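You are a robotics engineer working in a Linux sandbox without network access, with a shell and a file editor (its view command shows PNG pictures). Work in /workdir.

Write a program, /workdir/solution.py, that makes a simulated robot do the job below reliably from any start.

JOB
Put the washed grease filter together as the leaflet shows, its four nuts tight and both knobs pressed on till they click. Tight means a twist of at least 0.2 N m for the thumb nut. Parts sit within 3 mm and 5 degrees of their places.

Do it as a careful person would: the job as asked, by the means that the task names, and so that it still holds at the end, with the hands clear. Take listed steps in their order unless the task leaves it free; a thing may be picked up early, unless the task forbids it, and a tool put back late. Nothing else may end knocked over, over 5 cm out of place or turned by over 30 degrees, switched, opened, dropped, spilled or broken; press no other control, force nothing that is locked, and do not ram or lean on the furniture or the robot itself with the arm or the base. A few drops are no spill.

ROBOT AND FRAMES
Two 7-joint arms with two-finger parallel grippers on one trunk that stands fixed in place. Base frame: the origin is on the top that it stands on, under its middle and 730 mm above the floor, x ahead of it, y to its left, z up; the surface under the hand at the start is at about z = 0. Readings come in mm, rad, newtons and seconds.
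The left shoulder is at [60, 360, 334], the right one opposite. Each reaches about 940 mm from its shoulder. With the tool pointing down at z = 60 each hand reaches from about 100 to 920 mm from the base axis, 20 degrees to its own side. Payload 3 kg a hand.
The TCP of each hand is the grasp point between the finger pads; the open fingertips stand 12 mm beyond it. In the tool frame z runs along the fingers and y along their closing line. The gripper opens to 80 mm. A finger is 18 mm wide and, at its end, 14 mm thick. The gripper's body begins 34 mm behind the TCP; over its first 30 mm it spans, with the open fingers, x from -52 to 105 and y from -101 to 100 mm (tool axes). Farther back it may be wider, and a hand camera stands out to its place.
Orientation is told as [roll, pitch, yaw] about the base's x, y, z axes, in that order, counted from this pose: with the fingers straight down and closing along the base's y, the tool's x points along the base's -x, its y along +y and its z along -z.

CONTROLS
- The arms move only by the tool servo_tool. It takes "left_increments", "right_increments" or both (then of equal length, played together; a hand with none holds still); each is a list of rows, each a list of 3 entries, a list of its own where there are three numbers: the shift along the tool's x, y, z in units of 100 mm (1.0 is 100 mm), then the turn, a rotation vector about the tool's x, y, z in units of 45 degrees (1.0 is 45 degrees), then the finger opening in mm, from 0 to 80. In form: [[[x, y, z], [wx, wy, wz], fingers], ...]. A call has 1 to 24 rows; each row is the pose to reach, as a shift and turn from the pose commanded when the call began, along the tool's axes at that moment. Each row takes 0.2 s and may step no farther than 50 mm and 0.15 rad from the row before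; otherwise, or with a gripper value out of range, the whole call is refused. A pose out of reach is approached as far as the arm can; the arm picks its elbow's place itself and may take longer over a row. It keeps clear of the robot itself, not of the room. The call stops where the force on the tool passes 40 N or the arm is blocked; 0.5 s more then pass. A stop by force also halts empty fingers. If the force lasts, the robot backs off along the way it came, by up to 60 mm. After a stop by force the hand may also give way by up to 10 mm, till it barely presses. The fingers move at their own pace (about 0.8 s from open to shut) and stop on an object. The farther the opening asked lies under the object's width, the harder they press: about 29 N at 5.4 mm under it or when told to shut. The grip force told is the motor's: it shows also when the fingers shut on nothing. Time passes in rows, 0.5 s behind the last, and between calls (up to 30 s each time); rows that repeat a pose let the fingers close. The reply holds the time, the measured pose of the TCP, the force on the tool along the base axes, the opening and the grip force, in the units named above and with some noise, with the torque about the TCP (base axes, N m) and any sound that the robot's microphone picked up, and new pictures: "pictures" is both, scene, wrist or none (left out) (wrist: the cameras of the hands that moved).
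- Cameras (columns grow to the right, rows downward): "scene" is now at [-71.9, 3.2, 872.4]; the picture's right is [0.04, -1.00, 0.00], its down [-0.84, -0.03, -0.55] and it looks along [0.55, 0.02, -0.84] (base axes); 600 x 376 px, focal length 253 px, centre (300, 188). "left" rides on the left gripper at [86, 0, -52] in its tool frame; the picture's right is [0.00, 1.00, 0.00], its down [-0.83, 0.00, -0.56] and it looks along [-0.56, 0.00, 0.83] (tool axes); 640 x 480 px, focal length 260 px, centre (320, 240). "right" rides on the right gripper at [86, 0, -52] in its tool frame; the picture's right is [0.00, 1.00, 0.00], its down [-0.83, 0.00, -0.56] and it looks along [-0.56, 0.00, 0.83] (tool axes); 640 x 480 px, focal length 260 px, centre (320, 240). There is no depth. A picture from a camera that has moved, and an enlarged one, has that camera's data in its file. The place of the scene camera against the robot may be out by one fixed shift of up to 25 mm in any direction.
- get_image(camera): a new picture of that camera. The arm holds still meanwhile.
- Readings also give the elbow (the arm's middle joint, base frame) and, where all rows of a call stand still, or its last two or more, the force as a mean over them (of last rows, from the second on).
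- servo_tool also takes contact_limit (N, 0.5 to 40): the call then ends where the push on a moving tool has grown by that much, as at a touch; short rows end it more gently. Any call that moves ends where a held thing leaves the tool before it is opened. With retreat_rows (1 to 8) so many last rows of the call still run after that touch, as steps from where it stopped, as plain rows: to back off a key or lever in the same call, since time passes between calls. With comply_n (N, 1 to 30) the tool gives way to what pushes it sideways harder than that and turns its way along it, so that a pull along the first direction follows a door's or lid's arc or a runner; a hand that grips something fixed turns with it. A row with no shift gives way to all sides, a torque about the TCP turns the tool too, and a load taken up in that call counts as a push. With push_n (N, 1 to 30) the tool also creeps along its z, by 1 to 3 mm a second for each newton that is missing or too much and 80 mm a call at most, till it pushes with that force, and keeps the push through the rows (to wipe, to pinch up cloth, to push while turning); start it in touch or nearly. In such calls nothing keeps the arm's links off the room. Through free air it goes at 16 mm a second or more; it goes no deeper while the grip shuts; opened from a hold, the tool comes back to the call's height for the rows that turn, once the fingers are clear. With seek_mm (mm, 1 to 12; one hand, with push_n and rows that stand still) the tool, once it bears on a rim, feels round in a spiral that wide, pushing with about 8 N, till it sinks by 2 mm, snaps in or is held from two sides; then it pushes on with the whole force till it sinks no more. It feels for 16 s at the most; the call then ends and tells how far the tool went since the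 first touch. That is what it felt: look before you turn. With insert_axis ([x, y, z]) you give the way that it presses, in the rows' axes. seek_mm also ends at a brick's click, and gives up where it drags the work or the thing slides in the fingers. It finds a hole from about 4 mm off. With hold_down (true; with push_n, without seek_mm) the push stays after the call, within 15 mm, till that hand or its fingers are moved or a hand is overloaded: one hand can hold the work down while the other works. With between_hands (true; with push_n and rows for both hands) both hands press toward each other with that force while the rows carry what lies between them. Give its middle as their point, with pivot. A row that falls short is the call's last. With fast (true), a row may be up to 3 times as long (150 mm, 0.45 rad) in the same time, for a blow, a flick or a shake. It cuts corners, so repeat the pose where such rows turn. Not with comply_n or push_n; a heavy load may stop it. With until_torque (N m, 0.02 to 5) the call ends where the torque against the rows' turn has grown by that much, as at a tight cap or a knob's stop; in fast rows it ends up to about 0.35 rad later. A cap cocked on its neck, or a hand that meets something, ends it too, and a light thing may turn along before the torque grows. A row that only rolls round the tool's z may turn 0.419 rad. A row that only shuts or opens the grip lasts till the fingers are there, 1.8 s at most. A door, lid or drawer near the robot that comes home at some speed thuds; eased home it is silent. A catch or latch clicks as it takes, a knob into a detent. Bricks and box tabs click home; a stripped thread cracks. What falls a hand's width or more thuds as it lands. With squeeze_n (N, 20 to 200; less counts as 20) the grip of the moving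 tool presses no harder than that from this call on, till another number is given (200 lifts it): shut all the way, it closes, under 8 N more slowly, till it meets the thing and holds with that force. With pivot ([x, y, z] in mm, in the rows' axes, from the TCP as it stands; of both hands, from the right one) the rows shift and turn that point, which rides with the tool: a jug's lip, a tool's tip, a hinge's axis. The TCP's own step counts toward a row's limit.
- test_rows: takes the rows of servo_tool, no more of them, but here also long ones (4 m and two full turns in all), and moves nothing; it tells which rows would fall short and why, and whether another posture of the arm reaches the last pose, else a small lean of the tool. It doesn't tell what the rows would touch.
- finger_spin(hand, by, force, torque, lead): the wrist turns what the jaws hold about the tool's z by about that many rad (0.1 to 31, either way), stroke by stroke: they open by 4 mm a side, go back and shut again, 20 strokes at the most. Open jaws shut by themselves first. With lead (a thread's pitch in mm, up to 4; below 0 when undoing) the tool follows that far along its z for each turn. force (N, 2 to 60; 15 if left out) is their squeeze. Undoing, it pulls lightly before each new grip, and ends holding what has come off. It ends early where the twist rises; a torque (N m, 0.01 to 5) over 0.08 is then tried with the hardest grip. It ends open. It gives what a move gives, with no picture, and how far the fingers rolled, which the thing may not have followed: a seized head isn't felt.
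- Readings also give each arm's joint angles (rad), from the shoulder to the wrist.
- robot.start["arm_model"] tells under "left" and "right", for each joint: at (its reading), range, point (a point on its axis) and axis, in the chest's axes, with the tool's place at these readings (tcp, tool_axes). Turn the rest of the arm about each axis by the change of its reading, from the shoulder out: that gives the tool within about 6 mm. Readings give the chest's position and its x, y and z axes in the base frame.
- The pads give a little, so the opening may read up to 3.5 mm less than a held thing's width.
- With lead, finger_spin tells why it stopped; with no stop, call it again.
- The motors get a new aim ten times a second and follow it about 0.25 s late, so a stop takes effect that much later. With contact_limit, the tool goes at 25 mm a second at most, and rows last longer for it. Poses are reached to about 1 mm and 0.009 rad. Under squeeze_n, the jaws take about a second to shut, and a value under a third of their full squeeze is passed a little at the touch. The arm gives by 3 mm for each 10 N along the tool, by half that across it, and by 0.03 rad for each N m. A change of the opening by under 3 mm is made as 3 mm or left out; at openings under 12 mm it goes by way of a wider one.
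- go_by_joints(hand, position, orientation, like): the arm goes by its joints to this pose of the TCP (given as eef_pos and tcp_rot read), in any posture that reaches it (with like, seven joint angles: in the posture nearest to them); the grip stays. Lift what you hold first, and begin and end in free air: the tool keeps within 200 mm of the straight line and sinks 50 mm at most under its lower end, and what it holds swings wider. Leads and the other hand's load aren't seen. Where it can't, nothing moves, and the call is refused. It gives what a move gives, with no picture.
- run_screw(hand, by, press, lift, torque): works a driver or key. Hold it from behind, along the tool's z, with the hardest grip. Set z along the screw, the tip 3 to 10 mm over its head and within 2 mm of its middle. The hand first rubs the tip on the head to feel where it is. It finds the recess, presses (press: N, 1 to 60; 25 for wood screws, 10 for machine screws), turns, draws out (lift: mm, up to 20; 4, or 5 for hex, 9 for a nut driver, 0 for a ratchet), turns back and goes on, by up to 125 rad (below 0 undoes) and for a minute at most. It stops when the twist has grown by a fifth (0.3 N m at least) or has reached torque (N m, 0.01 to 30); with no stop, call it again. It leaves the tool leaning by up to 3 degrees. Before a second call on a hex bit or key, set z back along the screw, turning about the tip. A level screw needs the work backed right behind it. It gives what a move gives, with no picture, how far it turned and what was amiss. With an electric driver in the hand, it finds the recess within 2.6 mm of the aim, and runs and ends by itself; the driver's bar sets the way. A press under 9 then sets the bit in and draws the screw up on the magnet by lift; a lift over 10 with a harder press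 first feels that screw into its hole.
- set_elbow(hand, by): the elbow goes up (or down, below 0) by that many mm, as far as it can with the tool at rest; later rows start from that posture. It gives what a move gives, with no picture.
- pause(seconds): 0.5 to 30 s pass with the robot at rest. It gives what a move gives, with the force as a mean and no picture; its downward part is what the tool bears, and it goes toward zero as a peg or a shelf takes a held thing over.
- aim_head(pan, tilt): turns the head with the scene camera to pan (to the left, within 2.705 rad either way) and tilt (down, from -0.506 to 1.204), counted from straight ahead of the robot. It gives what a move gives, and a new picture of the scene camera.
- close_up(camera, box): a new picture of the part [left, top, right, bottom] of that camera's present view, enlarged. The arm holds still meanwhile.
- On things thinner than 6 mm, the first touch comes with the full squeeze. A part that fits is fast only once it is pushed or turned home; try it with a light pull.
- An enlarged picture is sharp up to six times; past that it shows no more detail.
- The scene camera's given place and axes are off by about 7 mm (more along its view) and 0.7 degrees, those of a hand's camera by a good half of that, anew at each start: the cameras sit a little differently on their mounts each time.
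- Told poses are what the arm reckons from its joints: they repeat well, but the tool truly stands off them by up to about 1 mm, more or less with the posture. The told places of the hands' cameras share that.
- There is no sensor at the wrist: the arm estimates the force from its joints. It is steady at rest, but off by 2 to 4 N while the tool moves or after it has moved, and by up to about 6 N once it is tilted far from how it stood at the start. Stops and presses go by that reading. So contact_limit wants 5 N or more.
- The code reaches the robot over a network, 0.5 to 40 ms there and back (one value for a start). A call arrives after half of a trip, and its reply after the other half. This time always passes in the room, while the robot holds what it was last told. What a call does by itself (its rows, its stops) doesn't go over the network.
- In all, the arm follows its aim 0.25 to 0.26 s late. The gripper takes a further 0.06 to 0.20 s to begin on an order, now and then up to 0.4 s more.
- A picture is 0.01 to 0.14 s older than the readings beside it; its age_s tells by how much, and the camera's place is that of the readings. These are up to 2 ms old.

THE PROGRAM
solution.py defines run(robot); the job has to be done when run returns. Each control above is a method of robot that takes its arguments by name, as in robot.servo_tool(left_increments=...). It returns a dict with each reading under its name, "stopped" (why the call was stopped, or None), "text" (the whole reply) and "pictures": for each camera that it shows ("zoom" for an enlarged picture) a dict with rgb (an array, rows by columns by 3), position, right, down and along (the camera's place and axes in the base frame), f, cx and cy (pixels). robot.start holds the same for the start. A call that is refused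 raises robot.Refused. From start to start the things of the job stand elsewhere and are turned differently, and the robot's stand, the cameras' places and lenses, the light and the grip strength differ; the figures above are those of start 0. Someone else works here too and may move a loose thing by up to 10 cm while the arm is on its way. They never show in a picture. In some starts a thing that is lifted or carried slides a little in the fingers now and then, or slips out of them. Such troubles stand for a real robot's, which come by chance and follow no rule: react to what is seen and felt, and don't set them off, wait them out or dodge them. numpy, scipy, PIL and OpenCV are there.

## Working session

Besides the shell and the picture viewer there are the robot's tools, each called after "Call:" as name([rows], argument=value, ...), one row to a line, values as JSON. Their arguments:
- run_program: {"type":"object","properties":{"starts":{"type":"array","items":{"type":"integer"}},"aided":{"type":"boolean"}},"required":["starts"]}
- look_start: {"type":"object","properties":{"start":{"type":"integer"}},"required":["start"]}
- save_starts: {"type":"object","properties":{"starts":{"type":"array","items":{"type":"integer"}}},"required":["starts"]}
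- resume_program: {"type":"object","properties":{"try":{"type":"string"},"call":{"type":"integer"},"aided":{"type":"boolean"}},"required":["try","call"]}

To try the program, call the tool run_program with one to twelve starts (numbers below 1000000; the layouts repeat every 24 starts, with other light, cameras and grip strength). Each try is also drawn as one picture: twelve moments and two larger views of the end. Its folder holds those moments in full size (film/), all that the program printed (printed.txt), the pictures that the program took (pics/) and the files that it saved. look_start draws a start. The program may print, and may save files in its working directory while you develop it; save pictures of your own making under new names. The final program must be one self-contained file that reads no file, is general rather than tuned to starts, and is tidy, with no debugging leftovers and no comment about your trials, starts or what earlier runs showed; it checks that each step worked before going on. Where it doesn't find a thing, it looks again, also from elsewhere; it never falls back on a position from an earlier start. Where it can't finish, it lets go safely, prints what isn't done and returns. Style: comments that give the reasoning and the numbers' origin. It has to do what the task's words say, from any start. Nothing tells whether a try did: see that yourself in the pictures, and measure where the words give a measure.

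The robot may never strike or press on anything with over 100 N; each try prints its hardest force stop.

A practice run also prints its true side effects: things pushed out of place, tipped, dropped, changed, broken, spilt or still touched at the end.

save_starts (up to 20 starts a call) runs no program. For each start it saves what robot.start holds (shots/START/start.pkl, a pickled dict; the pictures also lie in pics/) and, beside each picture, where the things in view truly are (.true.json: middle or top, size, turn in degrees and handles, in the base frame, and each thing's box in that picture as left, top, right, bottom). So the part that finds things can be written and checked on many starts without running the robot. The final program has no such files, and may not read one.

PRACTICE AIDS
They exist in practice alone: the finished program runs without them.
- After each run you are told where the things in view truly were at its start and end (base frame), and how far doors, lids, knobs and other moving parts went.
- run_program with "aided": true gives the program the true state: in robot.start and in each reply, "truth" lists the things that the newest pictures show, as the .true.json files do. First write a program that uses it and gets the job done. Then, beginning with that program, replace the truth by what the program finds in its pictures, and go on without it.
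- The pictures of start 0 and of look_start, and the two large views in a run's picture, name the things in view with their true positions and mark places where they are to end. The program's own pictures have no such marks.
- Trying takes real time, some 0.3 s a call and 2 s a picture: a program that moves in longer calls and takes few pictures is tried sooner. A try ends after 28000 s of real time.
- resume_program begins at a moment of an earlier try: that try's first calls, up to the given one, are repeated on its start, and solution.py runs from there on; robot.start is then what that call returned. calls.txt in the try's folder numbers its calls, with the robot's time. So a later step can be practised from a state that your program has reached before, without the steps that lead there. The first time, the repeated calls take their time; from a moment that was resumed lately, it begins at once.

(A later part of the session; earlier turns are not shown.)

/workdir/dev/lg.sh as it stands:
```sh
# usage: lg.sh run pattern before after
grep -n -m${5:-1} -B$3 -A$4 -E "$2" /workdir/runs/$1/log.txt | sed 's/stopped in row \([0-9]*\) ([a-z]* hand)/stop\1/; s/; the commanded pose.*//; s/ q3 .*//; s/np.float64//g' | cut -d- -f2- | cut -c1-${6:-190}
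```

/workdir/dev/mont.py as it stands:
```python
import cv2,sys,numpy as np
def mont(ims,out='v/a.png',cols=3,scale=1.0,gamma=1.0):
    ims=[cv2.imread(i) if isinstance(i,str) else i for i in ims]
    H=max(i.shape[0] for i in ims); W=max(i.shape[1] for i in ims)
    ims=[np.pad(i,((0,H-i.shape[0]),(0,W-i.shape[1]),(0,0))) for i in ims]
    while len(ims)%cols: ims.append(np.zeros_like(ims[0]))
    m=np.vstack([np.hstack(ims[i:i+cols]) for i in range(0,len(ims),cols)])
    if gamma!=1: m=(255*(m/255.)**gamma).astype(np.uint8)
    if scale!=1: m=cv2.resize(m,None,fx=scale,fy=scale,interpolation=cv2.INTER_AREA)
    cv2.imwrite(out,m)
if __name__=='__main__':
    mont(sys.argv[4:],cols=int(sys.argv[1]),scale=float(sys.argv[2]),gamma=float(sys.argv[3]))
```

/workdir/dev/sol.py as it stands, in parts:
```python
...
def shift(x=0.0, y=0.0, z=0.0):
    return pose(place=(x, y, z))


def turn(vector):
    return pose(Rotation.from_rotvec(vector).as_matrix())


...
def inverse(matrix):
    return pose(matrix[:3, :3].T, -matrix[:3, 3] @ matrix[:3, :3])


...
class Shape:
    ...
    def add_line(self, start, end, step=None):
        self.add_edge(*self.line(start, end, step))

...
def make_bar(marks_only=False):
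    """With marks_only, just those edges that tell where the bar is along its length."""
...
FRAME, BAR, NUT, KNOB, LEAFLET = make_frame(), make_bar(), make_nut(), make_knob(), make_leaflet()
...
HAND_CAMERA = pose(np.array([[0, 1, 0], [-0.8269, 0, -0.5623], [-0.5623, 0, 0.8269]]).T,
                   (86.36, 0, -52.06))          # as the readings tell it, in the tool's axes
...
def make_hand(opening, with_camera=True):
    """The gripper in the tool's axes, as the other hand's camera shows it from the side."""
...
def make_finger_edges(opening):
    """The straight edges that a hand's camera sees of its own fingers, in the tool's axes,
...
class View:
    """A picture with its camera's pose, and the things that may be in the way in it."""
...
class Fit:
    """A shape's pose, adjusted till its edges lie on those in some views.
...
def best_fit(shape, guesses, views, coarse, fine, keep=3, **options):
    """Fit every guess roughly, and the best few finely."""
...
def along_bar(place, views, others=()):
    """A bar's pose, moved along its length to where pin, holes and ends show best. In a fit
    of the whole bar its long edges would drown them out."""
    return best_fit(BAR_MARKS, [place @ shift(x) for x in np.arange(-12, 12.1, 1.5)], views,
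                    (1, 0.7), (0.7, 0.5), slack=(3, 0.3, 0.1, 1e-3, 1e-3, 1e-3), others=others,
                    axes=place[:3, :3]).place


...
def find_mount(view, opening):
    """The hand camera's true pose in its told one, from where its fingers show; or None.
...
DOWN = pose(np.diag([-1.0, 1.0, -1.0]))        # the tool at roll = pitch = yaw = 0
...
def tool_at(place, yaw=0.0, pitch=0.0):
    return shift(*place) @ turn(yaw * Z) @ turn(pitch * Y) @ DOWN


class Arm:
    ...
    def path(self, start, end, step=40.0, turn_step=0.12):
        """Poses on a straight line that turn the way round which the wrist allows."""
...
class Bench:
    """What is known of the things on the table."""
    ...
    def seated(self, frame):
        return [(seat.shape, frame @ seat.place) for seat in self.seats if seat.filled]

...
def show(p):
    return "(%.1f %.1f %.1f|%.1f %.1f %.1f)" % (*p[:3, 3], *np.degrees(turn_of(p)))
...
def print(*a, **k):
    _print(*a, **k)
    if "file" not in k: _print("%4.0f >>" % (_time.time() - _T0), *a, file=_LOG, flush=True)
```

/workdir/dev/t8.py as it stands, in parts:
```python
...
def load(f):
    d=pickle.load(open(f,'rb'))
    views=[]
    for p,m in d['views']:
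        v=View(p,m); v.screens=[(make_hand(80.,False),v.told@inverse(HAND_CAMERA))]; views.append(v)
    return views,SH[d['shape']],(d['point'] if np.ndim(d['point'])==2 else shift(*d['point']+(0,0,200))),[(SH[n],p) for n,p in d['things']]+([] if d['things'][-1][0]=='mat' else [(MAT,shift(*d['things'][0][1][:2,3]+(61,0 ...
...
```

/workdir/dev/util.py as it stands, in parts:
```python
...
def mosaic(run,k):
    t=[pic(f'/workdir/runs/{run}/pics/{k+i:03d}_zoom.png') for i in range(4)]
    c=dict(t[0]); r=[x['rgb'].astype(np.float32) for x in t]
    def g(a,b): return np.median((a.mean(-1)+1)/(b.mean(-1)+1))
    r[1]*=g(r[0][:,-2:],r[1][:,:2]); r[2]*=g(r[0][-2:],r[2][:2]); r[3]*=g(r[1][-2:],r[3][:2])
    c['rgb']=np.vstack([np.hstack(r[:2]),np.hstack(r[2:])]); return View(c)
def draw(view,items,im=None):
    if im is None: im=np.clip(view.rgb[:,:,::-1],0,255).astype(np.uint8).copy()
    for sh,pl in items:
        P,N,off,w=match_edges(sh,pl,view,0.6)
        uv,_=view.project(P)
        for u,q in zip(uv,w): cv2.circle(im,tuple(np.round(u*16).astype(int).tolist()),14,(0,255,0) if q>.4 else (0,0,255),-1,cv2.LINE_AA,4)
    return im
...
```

```bash
cd /workdir; sh dev/lg.sh 035_start35 "clamp bar doesn't lie" 12 60 1 260
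```

```text
1032 load 0.9 (2.3 0.1 -0.4|0.0 2.1 0.1) in hand (2.3 -0.1 17.8|0 gap 35.6
k114 1032 frame 0.71 107 (0.3 0.6 0.1|0.0 0.1 -0.0)
k115 1032 seated stop15: the force on the tool c [2.3, -0.1, -1.3] (-2.0 0.3 4.7|0.1 0.6 -0.1)
1036 load 0.77 (-2.6 -0.2 -0.1|0.0 0.3 -0.0) in hand (-0.2 -0.3 17.7| gap 35.6
k116 1036 frame 0.6 202 (0.9 -0.6 -0.1|0.1 0.0 0.4)
k117 1045 load 0.85 (-0.4 -0.1 0.1|-0.0 -0.3 0.1) in hand (-0.7 -0.3 17.8| gap 35.6
k118 1045 frame 0.67 106 (-0.7 0.7 0.2|-0.0 0.1 -0.2)
k119 1045 seated None [-0.3, 0.4, 4.8] (-0.4 -0.4 -0.1|-0.1 -0.3 -0.2)
1055 confirm long baffle 0.62 (-1.5 -0.4 1.7|-0.7 1.5 -0.4) frame 0.6
k120 k121 1062 inspect clamp bar 0.62 (585.8 15.0 6.8|0.0 -0.3 91.0) was (586.4 14.8 7.9|0.9 1.1 90.7)
k122 1064 pick left True (0.0 0.0 14.5|0.0 0.0 180.0) 30.0
1066 inspect clamp bar 0.49 (585.7 15.2 6.5|-0.1 -0.7 90.9) was (585.9 15.0 6.8|0.0 -0.3 91.0)
167:k123 1066 >> Trying again: a clamp bar doesn't lie as it was thought to.
1109 fallen [(0.66, 253, 253, True, '(585 15 13)', 'roll 1'), (0.66, 253, 253, True, '(585 15 13)', 'roll 1'), (0.66, 252, 252, True, '(585 15 13)', 'roll 1'), (0.66, 251, 251, True, '(585 15 13)', 'roll 1')]
k124 k125 k126 1137 inspect clamp bar 0.63 (585.6 14.3 7.5|0.7 0.7 91.0) was (585.2 15.3 8.1|1.1 0.8 90.8)
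k127 1138 pick left True (0.0 0.0 14.5|0.0 0.0 180.0) 30.0
1140 inspect clamp bar 0.7 (585.9 12.4 7.3|-0.2 0.3 90.9) was (585.6 14.4 7.5|0.7 0.7 91.0)
k128 1147 shut 23.8 33.5 (-0.6 -0.4 -0.3|0.3 -0.0 -0.2)
1153 load 0.67 (-0.5 0.1 0.1|-0.3 0.3 0.1) in hand (-0.4 0.1 14.6|- gap 23.8
k129 1153 frame 0.68 184 (0.1 -0.5 0.7|0.1 0.0 -0.1)
k130 1158 load 0.68 (1.6 -0.2 -0.4|-0.5 0.1 0.1) in hand (1.2 0.1 14.1|-0 gap 23.8
k131 1161 lowered [1.4, 0.6, -1.8] (0.1 0.3 25.5|0.0 -0.0 -0.2)
1173 push 8 {'seek_mm': 4} stop5: it sank and bears again None [0.9, -2.4, -12.8]
1175 push 10 {'comply_n': 3} None None None
1177 load 0.56 (-0.8 0.2 -0.1|0.2 1.5 -0.1) in hand (0.7 0.2 14.0|-3 gap 23.8
k132 1177 over False (-2.3 -0.9 12.6|0.3 -5.0 -0.6)
1180 >> Trying again: stop3: the force on the tool changed by as much as was asked
1194 aside (510.9 -231.3 43.5|0.0 -10.0 0.0) part (512.6 -231.1 29.5|12.7 0.8 -179.5)
1201 >> While starting over: stop4: the held thing left the tool
1204 inspect clamp bar 0.59 (641.4 14.2 7.5|-0.5 -0.3 90.9) was (642.7 15.5 7.8|-0.3 -0.2 90.7)
k133 1205 pick left True (0.0 0.0 16.5|0.0 0.0 180.0) 38.0
1207 inspect clamp bar 0.64 (641.9 13.7 7.3|-0.8 -0.3 91.2) was (641.4 14.2 7.5|-0.5 -0.3 90.9)
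k134 1213 shut 23.4 33.7 (-0.1 -0.2 -0.8|0.2 0.2 -0.2)
1220 load 0.67 (-1.4 0.2 0.7|0.2 0.2 0.4) in hand (-1.3 0.2 17.2|- gap 23.4
k135 1220 frame 0.63 182 (-3.1 2.0 -0.6|0.0 0.1 1.5)
k136 1226 load 0.65 (1.3 -0.2 -0.2|-0.1 0.1 0.1) in hand (-0.0 0.0 17.0|- gap 23.4
k137 1230 lowered [2.3, 0.7, -1.4] (0.1 0.4 25.7|-0.2 -0.0 -0.4)
1242 push 8 {'seek_mm': 4} stop5: it sank and bears again None [0.3, -3.6, -7.5]
1246 push 10 {'comply_n': 3} None None None
1247 load 0.56 (-1.5 0.1 -0.1|-0.2 0.1 -0.5) in hand (-1.4 0.2 16.9|0 gap 23.4
k138 1247 over True (-5.1 -0.3 18.1|-0.9 -0.5 0.2)
1253 confirm clamp bar 0.34 (1.7 0.5 16.5|0.4 0.2 0.0) frame 0.54
k139 k140 1256 confirm clamp bar 0.27 (1.4 0.4 16.5|0.1 -0.3 0.3) frame 0.63
k141 k142 1259 confirm clamp bar 0.31 (0.7 -0.1 15.6|-1.3 0.3 -0.1) frame 0.65
k143 k144 1259 >> Trying again: the clamp bar doesn't sit in its place.
1308 fallen [(0.56, 225, 486, True, '(371 6 62)', 'roll -17'), (0.64, 190, 451, True, '(371 6 62)', 'roll 164'), (0.64, 189, 450, True, '(371 6 62)', 'roll 164'), (0.46, 89, 292, np.False_, '(368 69 69)', 'roll 173')]
k145 k146 k147 1331 inspect clamp bar 0.58 (371.8 5.3 57.6|-11.9 -12.4 92.0) was (371.8 6.0 58.0|-12.8 -13.3 91.8)
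k148 1333 pick left True (0.0 0.0 14.5|0.0 0.0 180.0) 38.0
1335 inspect clamp bar 0.58 (371.9 4.2 57.8|-12.3 -12.7 92.0) was (371.6 5.2 57.6|-11.9 -12.4 92.0)
k149 1343 shut 23.8 33.9 (-1.1 0.2 0.2|-0.1 -0.2 -0.1)
1348 load 0.68 (0.3 -0.2 0.2|-0.5 0.3 0.2) in hand (0.4 -0.1 14.7|- gap 23.8
k150 1348 frame 0.6 184 (1.2 0.2 0.7|-0.0 0.0 -0.1)
k151 1352 load 0.66 (-1.4 0.5 0.5|0.3 -0.2 -0.1) in hand (-1.0 0.3 15.2|- gap 23.8
k152 1357 lowered [0.9, -0.3, -2.0] (-0.2 -0.2 25.2|-0.4 0.0 0.1)
1372 push 8 {'seek_mm': 4} stop5: it sank and bears again None [-0.8, -3.7, -7.2]
1376 push 10 {'comply_n': 3} None None None
1378 load 0.63 (-0.1 -0.3 0.1|-0.2 0.1 -0.2) in hand (-1.1 0.1 15.3|0 gap 23.8
k153 1378 over True (-4.9 0.3 17.7|-1.1 0.2 -0.1)
1386 confirm clamp bar 0.33 (2.3 0.2 16.5|0.1 0.3 -0.0) frame 0.53
k154 k155 1389 confirm clamp bar 0.26 (1.2 0.2 15.2|0.4 3.6 -0.2) frame 0.59
k156 k157 1392 confirm clamp bar 0.31 (0.2 1.3 2.9|-0.1 0.7 -0.2) frame 0.64
k158 k159 1392 >> Trying again: the clamp bar doesn't sit in its place.
1447 fallen [(0.56, 220, 461, True, '(371 6 62)', 'roll -17'), (0.56, 219, 460, True, '(371 6 62)', 'roll -17'), (0.63, 185, 425, True, '(371 5 62)', 'roll 163'), (0.54, 134, 347, np.False_, '(371 5 73)', 'roll 173')]
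k160 k161 k162 1476 inspect clamp bar 0.57 (372.3 5.1 57.7|-11.8 -12.3 92.1) was (372.2 5.7 58.0|-12.9 -13.5 91.8)
k163 1478 pick left True (0.0 0.0 14.5|0.0 0.0 180.0) 38.0
1480 inspect clamp bar 0.55 (372.3 4.1 58.0|-12.2 -12.6 92.0) was (372.1 5.0 57.7|-11.8 -12.3 92.1)
k164 1490 shut 23.8 34.4 (-0.4 -0.0 -0.4|0.1 0.2 0.0)
1496 load 0.68 (0.2 0.1 0.6|-0.1 -0.0 0.0) in hand (0.2 0.2 15.1|0. gap 23.8
k165 1496 frame 0.58 186 (0.8 0.4 0.9|0.0 -0.0 -0.1)
k166 1502 load 0.64 (-2.3 -0.2 1.3|-0.2 -0.3 -0.0) in hand (-2.2 0.1 16.4|- gap 23.8
k167 1507 lowered [-0.3, -0.3, -2.0] (-0.1 0.9 24.6|-0.0 0.0 -0.1)
1523 push 8 {'seek_mm': 4} stop5: it sank and bears again None [0.7, -3.6, -7.2]
1528 push 10 {'comply_n': 3} None None None
```

```bash
cd /workdir; n=$(grep -n set_elbow runs/035_start27/calls.txt | head -1 | cut -d: -f1); sed -n "$((n-45)),$((n+6))p" runs/035_start27/calls.txt | tr '\n' ';'; echo; for r in runs/02[59]_* runs/030_* runs/035_*; do echo "== $r"; grep -E "lowered|push 8|push 10|over (True|False)|confirm clamp" $r/log.txt | awk '/confirm clamp/{n++} {print} n==2{exit}' | sed 's/k[0-9]* //g; s/stop5: //; s/None//g; s/{.seek_mm.: 4}//; s/{.comply_n.: 3}//' | cut -c6-90 | head -12 | grep -v confirm| tr '\n' '|'; echo; done
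```

```text
380 507.2 s servo_tool;381 508.3 s servo_tool;382 511.2 s servo_tool;383 512.3 s servo_tool;384 514.6 s servo_tool;385 515.7 s servo_tool;386 516.6 s servo_tool;387 516.6 s close_up;388 517.8 s servo_tool;389 517.8 s close_up;390 518.3 s test_rows;391 521.0 s servo_tool;392 521.0 s close_up;393 522.3 s test_rows;394 523.2 s servo_tool;395 523.2 s close_up;396 524.0 s servo_tool;397 524.7 s servo_tool;398 525.4 s servo_tool;399 528.5 s servo_tool;400 529.6 s servo_tool;401 530.6 s servo_tool;402 531.7 s servo_tool;403 533.0 s servo_tool;404 535.7 s servo_tool;405 535.7 s close_up;406 537.1 s servo_tool;407 537.1 s close_up;408 538.4 s servo_tool;409 538.4 s close_up;410 546.1 s test_rows;411 550.0 s servo_tool;412 550.0 s close_up;413 550.3 s test_rows;414 551.2 s servo_tool;415 551.2 s close_up;416 552.1 s servo_tool;417 555.0 s servo_tool;418 556.4 s servo_tool;419 557.2 s servo_tool;420 557.2 s close_up;421 558.1 s test_rows;422 558.2 s test_rows;423 564.0 s servo_tool;424 564.7 s servo_tool;425 565.5 s set_elbow;426 566.3 s test_rows;427 566.4 s test_rows;428 567.1 s servo_tool;429 568.1 s servo_tool;430 569.2 s servo_tool;431 569.3 s test_rows;
== runs/025_start0
lowered [-0.3, 1.2, -1.0] (-0.1 0.7 24.1|0.2 -0.1 -0.0)|push 10  it sanand bears again  [-0.3, -3.4, -26.6]|lowered [0.3, 1.5, -1.5] (-0.0 0.5 25.1|-0.1 0.0 0.1)|push 10  it sanand bears again  [0.7, -2.2, -26.2]|
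== runs/025_start1
lowered [-0.7, 0.3, -2.6] (-0.0 0.6 25.9|0.1 0.2 -0.1)|push 10  it sanand bears again  [0.9, -1.5, -26.0]|lowered [-0.6, -0.5, -1.5] (-1.6 0.3 14.1|-0.1 0.1 -0.2)|push 8    |
== runs/025_start2
lowered [-1.8, -0.2, -0.8] (-0.4 -0.3 25.5|-0.3 0.0 0.1)|push 10  it sanand bears again  [-0.8, -2.7, -26.3]|lowered [-0.1, 0.0, 0.1] (0.4 -0.3 25.4|-0.2 0.1 0.2)|push 10  it sanand bears again  [0.6, -2.4, -26.1]|
== runs/025_start4
lowered [-0.1, -0.2, -0.8] (-0.2 0.2 26.6|-0.1 -0.0 0.2)|push 10  it sanand bears again  [-0.3, -0.8, -25.9]|lowered [0.3, 0.2, 1.5] (-0.1 -0.7 26.1|0.3 0.1 -0.1)|push 10  it sanand bears again  [-0.6, -3.3, -25.9]|
== runs/025_start5
lowered [-0.9, 0.9, -1.4] (-0.1 -0.1 25.4|-0.1 0.1 0.1)|push 10  it sanand bears again  [0.0, -2.0, -26.4]|lowered [0.7, -1.8, -1.0] (-1.2 0.2 22.1|-0.2 -0.2 0.2)|push 8    |
== runs/025_start8
lowered [0.6, -0.3, -0.3] (0.5 0.8 26.1|0.0 -0.2 -0.2)|push 10  it sanand bears again  [0.0, 3.0, -12.7]|lowered [1.0, 0.5, 0.3] (-0.1 0.4 26.4|-0.3 -0.2 -0.1)|push 10  it sanand bears again  [0.8, 3.2, -25.7]|
== runs/029_start10
lowered [-0.8, -0.3, -1.6] (-0.1 -0.1 25.4|0.2 0.1 -0.1)|push 8  it sanand bears again  [-1.1, -1.6, -25.9]|over True (-1.8 1.0 -0.6|-0.2 0.2 -0.2)|lowered [-0.6, -0.3, -1.3] (-0.1 0.2 26.2|0.1 0.1 -0.2)|push 8  it sanand bears again  [-0.1, -1.8, -25.2]|over True (-2.7 0.4 0.7|-0.0 3.5 -0.2)|
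== runs/029_start11
lowered [1.0, -0.8, -1.5] (0.4 -0.5 25.9|-0.1 -0.0 -0.0)|push 8  it sanand bears again  [-0.4, -2.0, -26.0]|over True (-1.7 0.1 -0.0|-0.1 -0.0 0.1)|lowered [2.8, -1.4, -0.7] (-0.4 -0.2 25.1|-0.0 -0.1 -0.1)|push 8  it sanand bears again  [-0.2, -2.4, -26.0]|over True (-2.8 0.2 -1.1|-0.0 0.1 -0.1)|
== runs/029_start3
lowered [0.3, -2.3, -2.7] (-1.1 -0.1 0.1|-0.2 -0.1 0.2)|over True (-1.1 -0.1 0.1|-0.2 -0.1 0.2)|lowered [0.3, -1.6, -1.3] (-0.6 -1.0 26.4|-0.1 0.1 0.2)|push 8  it sanand bears again  [-0.1, -3.1, -11.9]|push 10    |over True (-5.1 -0.1 9.2|-0.1 3.6 -0.2)|
== runs/029_start6
lowered [1.4, 2.1, -1.8] (0.4 0.2 24.8|-0.1 0.1 -0.1)|push 8  it sanand bears again  [-0.4, -5.2, -26.3]|over True (-4.6 0.2 -1.6|0.1 0.2 0.3)|lowered [1.1, 0.1, -2.4] (0.4 -0.1 25.3|0.2 0.2 0.1)|push 8  it sanand bears again  [-0.2, -2.2, -25.8]|over True (-2.4 0.0 -0.5|0.2 0.2 -0.1)|
== runs/029_start7
lowered [-0.4, 0.9, -1.4] (-0.6 -0.2 26.0|0.2 -0.1 0.0)|push 8  it sanand bears again  [-1.2, -2.0, -26.0]|over True (-2.0 1.3 0.0|0.2 -3.6 -0.3)|lowered [-0.6, 1.5, -0.6] (-0.2 -0.4 24.6|0.0 0.4 0.2)|push 8  it sanand bears again  [-1.0, -3.9, -26.3]|over True (-2.9 0.6 -1.7|0.2 -2.6 0.1)|
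== runs/029_start9
lowered [0.7, -0.3, -2.0] (0.3 0.1 25.6|-0.2 -0.1 0.1)|push 8  it sanand bears again  [-0.5, 2.0, -26.0]|over True (1.2 0.8 -0.5|-0.2 4.7 -0.1)|lowered [-1.7, 1.0, 2.9] (0.1 0.2 25.4|-0.1 0.1 0.1)|push 8  it sanand bears again  [0.1, -3.1, -26.0]|over True (-2.9 -0.4 -0.5|-0.2 0.3 0.5)|
== runs/030_start24

== runs/030_start25

== runs/030_start26
lowered [-0.7, 0.6, -0.6] (-0.0 -0.2 26.0|-0.2 0.2 0.2)|push 8  it sanand bears again  [0.1, -2.1, -25.9]|over True (-2.0 0.1 -0.3|0.4 0.3 0.2)|lowered [0.3, 1.6, 1.0] (0.2 -0.2 25.7|0.2 0.3 0.0)|push 8  it sanand bears again  [-0.9, -2.9, -25.4]|over True (-3.8 0.7 0.5|0.2 4.4 0.0)|
== runs/030_start28

== runs/030_start29

== runs/030_start32
lowered [-1.1, 0.9, -1.3] (-0.3 0.2 24.7|-0.1 -0.1 -0.4)|push 8  it sanand bears again  [0.3, 4.2, -25.8]|over True (3.2 0.0 -1.2|0.4 2.3 -0.6)|lowered [-0.4, 1.4, -0.9] (0.6 0.4 24.8|0.2 -0.2 -0.0)|push 8  it sanand bears again  [-0.7, 3.7, -26.5]|over True (4.0 0.9 -1.8|0.0 1.0 0.3)|
== runs/035_start27
lowered [-2.3, 1.1, 1.2] (-0.7 -0.4 24.6|0.1 -0.1 -0.0)|push 8  it sanand bears again  [-0.7, -3.1, -26.2]|over True (-4.4 0.3 -1.6|-0.0 2.5 -0.7)|lowered [-1.3, 0.7, 0.0] (0.1 -0.2 25.3|-0.0 -0.0 -0.2)|push 8  it sanand bears again  [-0.9, -6.9, -26.5]|over True (-7.2 0.4 -1.5|-0.3 -0.3 -0.0)|
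== runs/035_start30
lowered [0.0, -0.8, 0.9] (-1.0 -0.0 0.6|0.2 0.2 -0.1)|over True (-1.0 -0.0 0.6|0.2 0.2 -0.1)|lowered [-0.6, 0.2, -1.0] (0.2 -0.3 25.6|0.1 -0.2 -0.2)|push 8  it sanand bears again  [-1.0, -3.3, -26.1]|over True (-3.0 0.5 -0.5|-0.3 -0.3 -0.3)|
== runs/035_start31
lowered [-0.6, -0.1, -1.3] (-0.5 -1.0 26.0|0.1 0.2 0.0)|push 8  it sanand bears again  [-0.3, -1.2, -25.8]|over True (-1.9 -0.7 0.4|0.1 0.2 0.0)|lowered [0.0, -0.7, -0.1] (-0.4 -0.4 25.8|0.0 0.2 -0.0)|push 8  it sanand bears again  [-0.2, -2.8, -25.7]|over True (-1.8 0.1 0.1|0.3 -4.7 0.2)|
== runs/035_start33
lowered [-0.4, -0.1, -2.0] (0.1 0.2 25.3|0.2 -0.0 0.3)|push 8  it sanand bears again  [0.0, -3.4, -25.9]|over True (-3.1 0.1 -0.7|-0.0 -1.0 -0.3)|lowered [0.0, 0.8, 0.4] (-0.2 -0.2 25.4|0.1 0.1 -0.0)|push 8  it sanand bears again  [1.0, -2.3, -26.3]|over True (-2.7 -1.1 -1.0|0.1 0.1 -0.0)|
== runs/035_start34
lowered [0.8, -0.3, -3.5] (0.4 -0.6 26.3|-0.0 0.2 -0.1)|push 8  it sanand bears again  [-0.4, -2.8, -26.1]|over True (-2.5 -0.1 -0.2|0.3 0.2 -0.1)|lowered [0.5, 1.0, -3.2] (0.6 -0.4 24.5|0.2 0.0 0.1)|push 8  it sanand bears again  [-0.4, -4.8, -26.2]|over True (-4.5 -0.2 -1.9|-0.0 0.3 -0.2)|
== runs/035_start35
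lowered [1.4, 0.6, -1.8] (0.1 0.3 25.5|0.0 -0.0 -0.2)|push 8  it sanand bears again  [0.9, -2.4, -12.8]|push 10    |over False (-2.3 -0.9 12.6|0.3 -5.0 -0.6)|lowered [2.3, 0.7, -1.4] (0.1 0.4 25.7|-0.2 -0.0 -0.4)|push 8  it sanand bears again  [0.3, -3.6, -7.5]|push 10    |over True (-5.1 -0.3 18.1|-0.9 -0.5 0.2)|
```

```bash
cd /workdir; python3 dev/mont.py 2 1.0 1.0 runs/035_start35/k129.jpg runs/035_start35/k130.jpg runs/035_start35/k131.jpg runs/035_start35/k132.jpg
```

```text
(no output)
```

View /workdir/v/a.png

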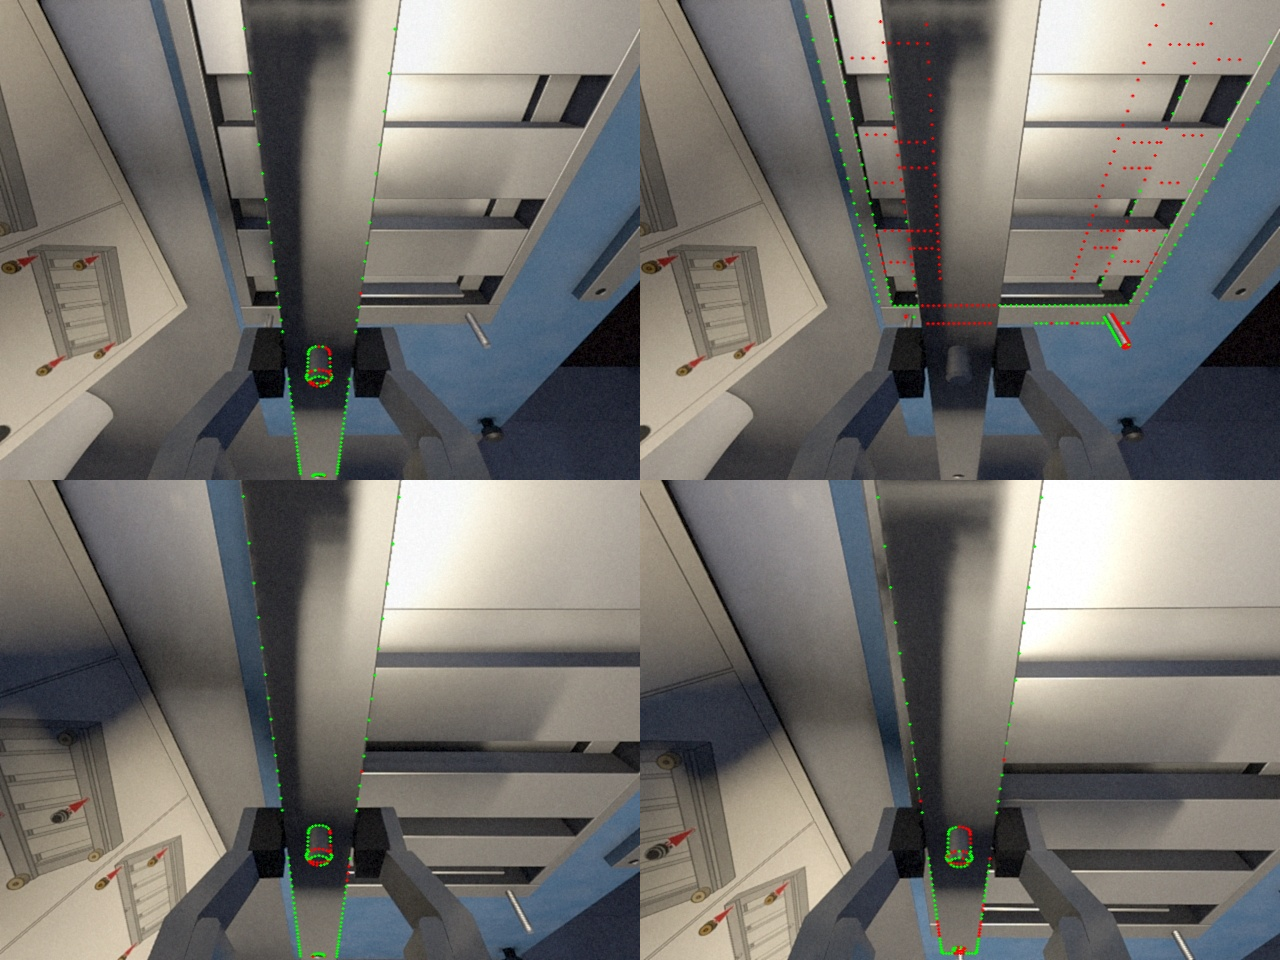

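```bash
cd /workdir; ls runs/035_start35/pics | wc -l; ls runs/035_start35/pics | sed -n 1,12p; cat dev/t8.py; python3 - <<'E'
import json,glob
for f in sorted(glob.glob('runs/035_start35/pics/*.json')):
    d=json.load(open(f))
    if d.get('f',0)>900: print(f[-22:], round(d['f']), [round(x) for x in d['position']], end=' | ')
E
```

```text
528
000_left.json
000_left.png
000_right.json
000_right.png
000_scene.json
000_scene.png
002_zoom.json
002_zoom.png
003_zoom.json
003_zoom.png
004_zoom.json
004_zoom.png
from util import *
import sol, sys
SH={s.name:s for s in (MAT,FRAME,LEAFLET,SHORT,LONG,BAR,NUT,KNOB)}
def load(f):
    d=pickle.load(open(f,'rb'))
    views=[]
    for p,m in d['views']:
        v=View(p,m); v.screens=[(make_hand(80.,False),v.told@inverse(HAND_CAMERA))]; views.append(v)
    return views,SH[d['shape']],(d['point'] if np.ndim(d['point'])==2 else shift(*d['point']+(0,0,200))),[(SH[n],p) for n,p in d['things']]+([] if d['things'][-1][0]=='mat' else [(MAT,shift(*d['things'][0][1][:2,3]+(61,0)))])
if __name__=='__main__':
    sol._LOG=sys.stdout; print=builtins.print
    for a in sys.argv[1:]:
        r,s,k=a.split('/'); f=f'/workdir/runs/0{r}_start{s}/search{k}.pkl'
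        views,shape,point,things=load(f); t=time.time()
        print(a,shape.name,end=' '); fit=find_fallen(views,shape,point,things)
        print('   ->',fit and show(fit.place),round(time.time()-t),flush=True)
        v=views[0]; im=np.clip(v.rgb[:,:,::-1],0,255).astype(np.uint8).copy()
        if shape not in ROUND:
            for p,q in strange_strokes(v,things): cv2.line(im,tuple(map(int,p)),tuple(map(int,q)),(0,255,255),1)
        if fit:
            P,N,off,w=match_edges(shape,fit.place,v,0.7)
            for u,q in zip(v.project(P)[0],w): cv2.circle(im,tuple(map(int,u)),2,(0,255,0) if q>.4 else (0,0,255),-1)
        cv2.imwrite(f'/workdir/v/f{r}_{s}_{k}.jpg',im)
t35/pics/486_zoom.json 1119 [408, 28, 173] | t35/pics/490_zoom.json 1107 [371, 99, 136] | t35/pics/497_zoom.json 1105 [374, 91, 124] | t35/pics/519_zoom.json 1160 [408, 29, 174] | t35/pics/523_zoom.json 1150 [366, 94, 139] | t35/pics/529_zoom.json 1157 [366, 89, 127] | t35/pics/562_zoom.json 1118 [407, 23, 172] | t35/pics/566_zoom.json 1131 [368, 93, 136] | t35/pics/573_zoom.json 1135 [367, 90, 124] | t35/pics/606_zoom.json 1126 [408, 22, 172] | t35/pics/610_zoom.json 1155 [368, 92, 138] | t35/pics/617_zoom.json 1152 [367, 90, 126] | t35/pics/646_zoom.json 1130 [408, 25, 172] | t35/pics/650_zoom.json 1122 [367, 94, 138] | t35/pics/658_zoom.json 1129 [368, 92, 124] | t35/pics/697_zoom.json 1112 [351, 91, 149] | t35/pics/720_zoom.json 1128 [409, 22, 175] | t35/pics/724_zoom.json 1124 [367, 93, 137] | t35/pics/732_zoom.json 1127 [367, 90, 125] | t35/pics/764_zoom.json 1135 [408, 24, 171] | t35/pics/768_zoom.json 1130 [368, 94, 138] | t35/pics/776_zoom.json 1133 [367, 91, 126] | t35/pics/807_zoom.json 1118 [408, 23, 173] | t35/pics/811_zoom.json 1130 [367, 96, 134] | t35/pics/819_zoom.json 1126 [367, 93, 120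] | t35/pics/852_zoom.json 1127 [407, 24, 171] | t35/pics/856_zoom.json 1122 [368, 95, 137] | t35/pics/864_zoom.json 1130 [367, 91, 125] | t35/pics/894_zoom.json 1105 [408, 22, 172] | t35/pics/898_zoom.json 1118 [367, 97, 129] | t35/pics/906_zoom.json 1117 [368, 92, 117] | 
```

```bash
cd /workdir; cat dev/util.py | head -40; cat > dev/t9.py <<'E'
from util import *
import glob, json, sys
from PIL import Image
def pic(f):
    d=json.load(open(f)); d['rgb']=np.asarray(Image.open(f[:-4]+'png').convert('RGB')); return d
run=sys.argv[1]
fs=sorted(glob.glob(f'/workdir/runs/{run}/pics/*_zoom.json'))
sel=[f for f in fs if 1050<json.load(open(f))['f']<1250]
print(sel[:4])
ims=[]
for f in sel[:2]:
    ims.append(cv2.imread(f[:-4]+'png'))
cv2.imwrite('/workdir/v/a.png',np.clip(255*(np.hstack(ims)/255)**0.6,0,255).astype(np.uint8))
E
cd dev; python3 t9.py 035_start35
```

```text
import json,glob,cv2,numpy as np,time
from sol import *
from mont import mont
np.set_printoptions(precision=2,suppress=True,linewidth=160)
def pic(f):
    c=json.load(open(f[:-4]+'.json')); c['rgb']=cv2.imread(f)[:,:,::-1]; return c
def things(s):
    seen={}
    for f in glob.glob(f'/workdir/shots/{s}/pics/*.true.json'):
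        for t in json.load(open(f))['things']: seen[(t['name'],tuple(t['centre']))]=t
    return [t for k,t in sorted(seen.items())]
def mosaic(run,k):
    t=[pic(f'/workdir/runs/{run}/pics/{k+i:03d}_zoom.png') for i in range(4)]
    c=dict(t[0]); r=[x['rgb'].astype(np.float32) for x in t]
    def g(a,b): return np.median((a.mean(-1)+1)/(b.mean(-1)+1))
    r[1]*=g(r[0][:,-2:],r[1][:,:2]); r[2]*=g(r[0][-2:],r[2][:2]); r[3]*=g(r[1][-2:],r[3][:2])
    c['rgb']=np.vstack([np.hstack(r[:2]),np.hstack(r[2:])]); return View(c)
def draw(view,items,im=None):
    if im is None: im=np.clip(view.rgb[:,:,::-1],0,255).astype(np.uint8).copy()
    for sh,pl in items:
        P,N,off,w=match_edges(sh,pl,view,0.6)
        uv,_=view.project(P)
        for u,q in zip(uv,w): cv2.circle(im,tuple(np.round(u*16).astype(int).tolist()),14,(0,255,0) if q>.4 else (0,0,255),-1,cv2.LINE_AA,4)
    return im
import pickle,functools,os
@functools.lru_cache(None)
def mount_of(s,h):
    f=f'/workdir/dev/mounts/{s}{h}.npy'
    if not os.path.exists(f):
        os.makedirs('/workdir/dev/mounts',exist_ok=True)
        d=pickle.load(open(f'/workdir/shots/{s}/start.pkl','rb')); np.save(f,find_mount(View(d['pictures'][h]),80))
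    return np.load(f)
def sview(s,h):
    v=mosaic(f'008_start{s}',3 if h=='right' else 7); v.mount=mount_of(s,h); v.screens=[(make_hand(0,False),v.told@inverse(HAND_CAMERA))]; return v
['/workdir/runs/035_start35/pics/486_zoom.json', '/workdir/runs/035_start35/pics/490_zoom.json', '/workdir/runs/035_start35/pics/497_zoom.json', '/workdir/runs/035_start35/pics/519_zoom.json']
```

View /workdir/v/a.png

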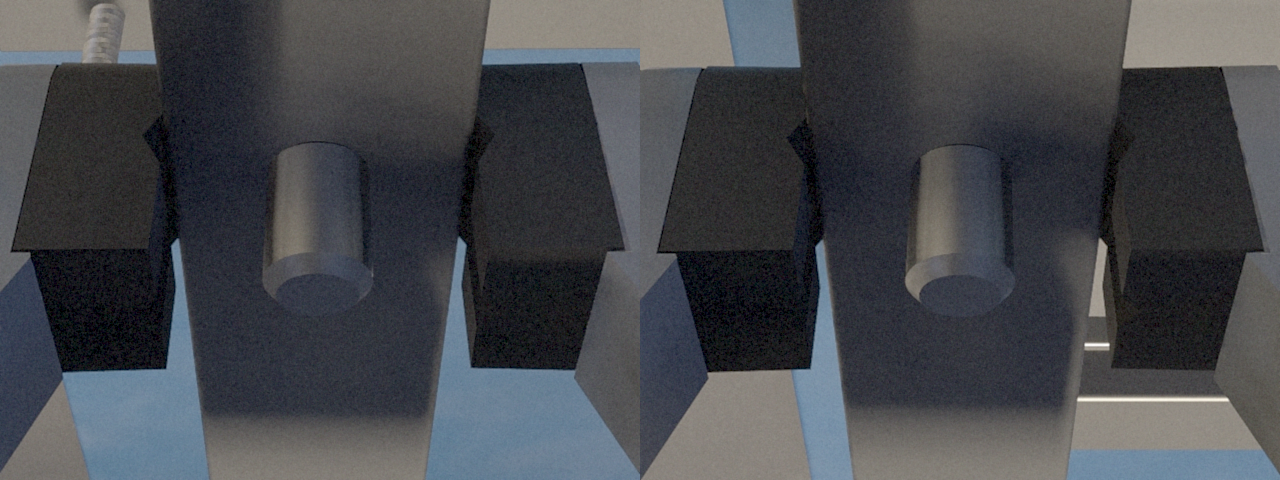

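```bash
cd /workdir/dev; cat > t9.py <<'E'
from util import *
import sys
def mounts(run):
    fs=sorted(glob.glob(f'/workdir/runs/{run}/pics/*_zoom.json'))
    k=[int(os.path.basename(f)[:3]) for f in fs[:8]]
    return {'right':find_mount(mosaic(run,k[0]),80),'left':find_mount(mosaic(run,k[4]),80)}
def pins(run):
    fs=sorted(glob.glob(f'/workdir/runs/{run}/pics/*_zoom.json'))
    out=[]
    for i,f in enumerate(fs):
        d=json.load(open(f))
        if 1050<d['f']<1250 and 100<d['position'][2]<200 and json.load(open(fs[i-1]))['f']<400 and np.allclose(d['position'],json.load(open(fs[i-1]))['position'],atol=0.6): out.append((fs[i-1][:-4]+'png',f[:-4]+'png'))
    return out
if __name__=='__main__':
    run=sys.argv[1]; M=mounts(run); print({k:v[:3,3] for k,v in M.items()})
    ims=[]
    for a,b in pins(run)[:2]:
        va,vb=[View(pic(f),M['left']) for f in (a,b)]
        tool=va.told@inverse(HAND_CAMERA)
        for v in (va,vb): v.screens=[(make_hand(23.8,False),tool)]
        held=inverse(tool_at((0,0,14.5),np.pi))
        fit=best_fit(BAR,[tool@shift(x,0,z)@held for x in (0,-4,4) for z in (0,4)],[va],(2.5,1.5),(1,.7,.5),slack=(6,1,1.5,.02,.1,.02),axes=tool[:3,:3])
        pl=along_bar(fit.place,[vb]); print(show(inverse(tool)@fit.place@DOWN),show(inverse(tool)@pl@DOWN))
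        im=np.clip(255*(vb.rgb[:,:,::-1]/255)**0.6,0,255).astype(np.uint8).copy()
        big=make_bar(); big.points=np.zeros((0,3)); big.tangents=np.zeros((0,3))
        for y in (-12,12):
            for z in (0,9): big.add_line((-40,y,z),(40,y,z),1.0)
        ims.append(draw(vb,[(BAR,pl),(big,pl)],im))
    cv2.imwrite('/workdir/v/a.png',np.hstack(ims))
E
python3 t9.py 035_start35
```

```text
{'right': array([ 3.9 , -3.85, -3.36]), 'left': array([-0.25, -0.65,  4.33])}
(0.9 0.1 13.8|-0.7 -0.9 -179.9) (0.7 0.1 13.8|-0.7 -0.9 -179.9)
(0.5 0.1 14.0|-0.6 -0.8 -179.9) (0.7 0.1 14.0|-0.6 -0.8 -179.9)
```

View /workdir/v/a.png

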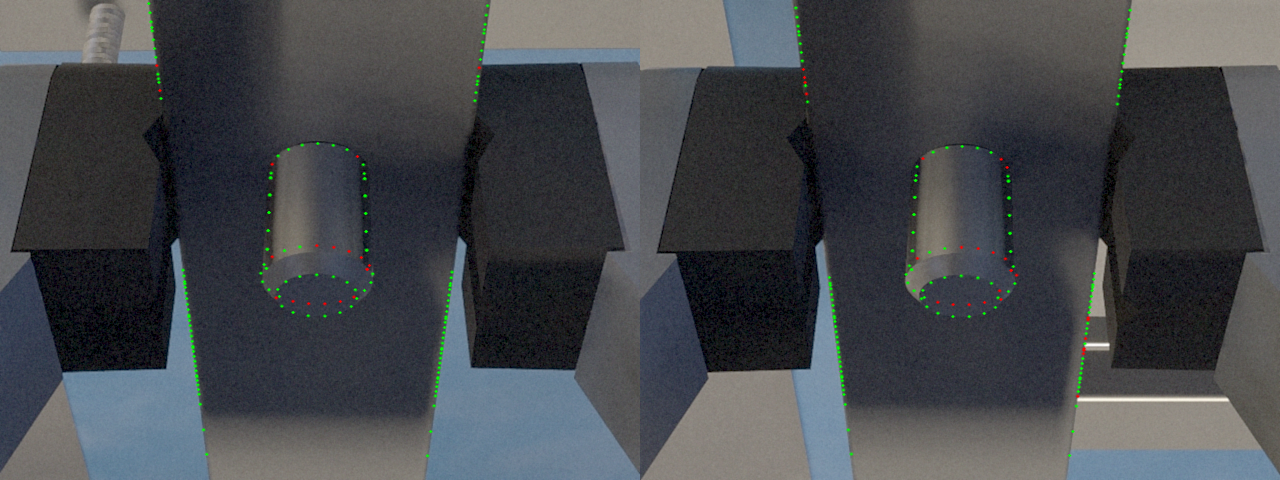

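```bash
cd /workdir; ls runs/035_start30 | grep -v "^k[0-9]"; ls runs/035_start30/film | head -30; ls runs/035_start30/pics | grep -v "zoom\|000_" | head
```

```text
calls.txt
film
film.png
log.txt
pics
printed.txt
search117.pkl
search136.pkl
search158.pkl
solution.py
00_0s.png
01_63s.png
02_102s.png
03_132s.png
04_195s.png
05_271s.png
06_380s.png
07_529s.png
08_732s.png
09_857s.png
10_1004s.png
11_1173s.png
```

```bash
cd /workdir/dev; cat > t10.py <<'E'
from t9 import *
T={27:(498,-154,91),30:(448,3,90),31:(444,23,90),33:(448,41,90),34:(430,14,90)}
for s,(x,y,yaw) in T.items():
    run=f'035_start{s}'; M=mounts(run)
    allp=pins(run)
    for a,b in allp:
        d=pic(a); z=d['position'][2]
        if z<160: continue
        best=None
        for side in ('left','right'):
            va,vb=[View(pic(f),M[side]) for f in (a,b)]
            tool=va.told@inverse(HAND_CAMERA)
            ff=Fit(make_finger_edges(23.8),tool,[va],(.5,),slack=(1e-3,)*6).score
            if best is None or ff>best[0]: best=ff,side,va,vb
        _,side,va,vb=best
        for v in (va,vb): v.screens=[(make_hand(23.8,False),tool)]
        held=inverse(tool_at((0,0,14.5),np.pi))
        fit=best_fit(BAR,[tool@shift(x,0,z)@held for x in (0,-4,4) for z in (0,4)],[va],(2.5,1.5),(1,.7,.5),slack=(6,1,1.5,.02,.1,.02),axes=tool[:3,:3])
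        level=shift(x,y,8)@turn(np.radians(yaw)*Z)
        B=Bench()
        for q in B.seats[:9]: q.filled=True
        f=Fit(FRAME,level,[va],(3,2,1.2,.8,.6),(4,4,1,.004,.004,.02),B.seated(level)+[(BAR,fit.place)])
        away=-tool[:3,0]
        print(s,side,a[-12:-9],'frame away %.1f'%((f.place-level)[:3,3]@away),show(inverse(level)@f.place),round(f.support,2),'bar',show(inverse(tool)@fit.place@DOWN),flush=True)
E
python3 t10.py
```

```text
27 left 312 frame away -0.2 (0.2 -1.5 -0.2|-0.1 -0.0 -0.4) 0.7 bar (0.2 0.0 14.1|-0.2 -0.3 -179.9)
30 left 306 frame away 0.1 (-0.0 -1.7 -0.5|0.0 0.0 0.2) 0.75 bar (0.5 0.0 13.4|-0.9 -0.6 -179.8)
30 left 333 frame away 0.2 (-0.2 -1.1 0.6|0.2 0.1 0.2) 0.56 bar (1.3 -0.0 15.1|-0.8 -0.1 -179.9)
31 left 367 frame away -0.1 (0.1 -1.1 -0.4|-0.0 -0.0 0.1) 0.71 bar (-1.1 0.0 14.4|0.3 0.0 179.9)
31 left 398 frame away -0.9 (0.9 -0.6 0.1|0.0 0.2 -0.1) 0.46 bar (0.7 0.0 16.1|0.4 -0.2 179.9)
33 left 358 frame away 0.4 (-0.4 -1.1 -0.6|-0.0 -0.1 -0.2) 0.69 bar (-0.9 -0.0 14.9|0.4 0.1 -179.9)
33 left 407 frame away 1.2 (-1.2 0.7 -0.4|0.1 -0.1 -0.3) 0.46 bar (-1.8 -0.1 17.0|0.0 -0.5 179.8)
34 left 290 frame away -0.2 (0.2 -1.5 -0.3|-0.2 -0.1 -0.1) 0.66 bar (-1.1 -0.1 13.5|0.3 0.6 -180.0)
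34 left 320 frame away -1.0 (1.0 -0.5 0.3|0.0 0.1 -0.0) 0.51 bar (-0.0 -0.0 15.3|-0.4 0.2 -179.9)
```

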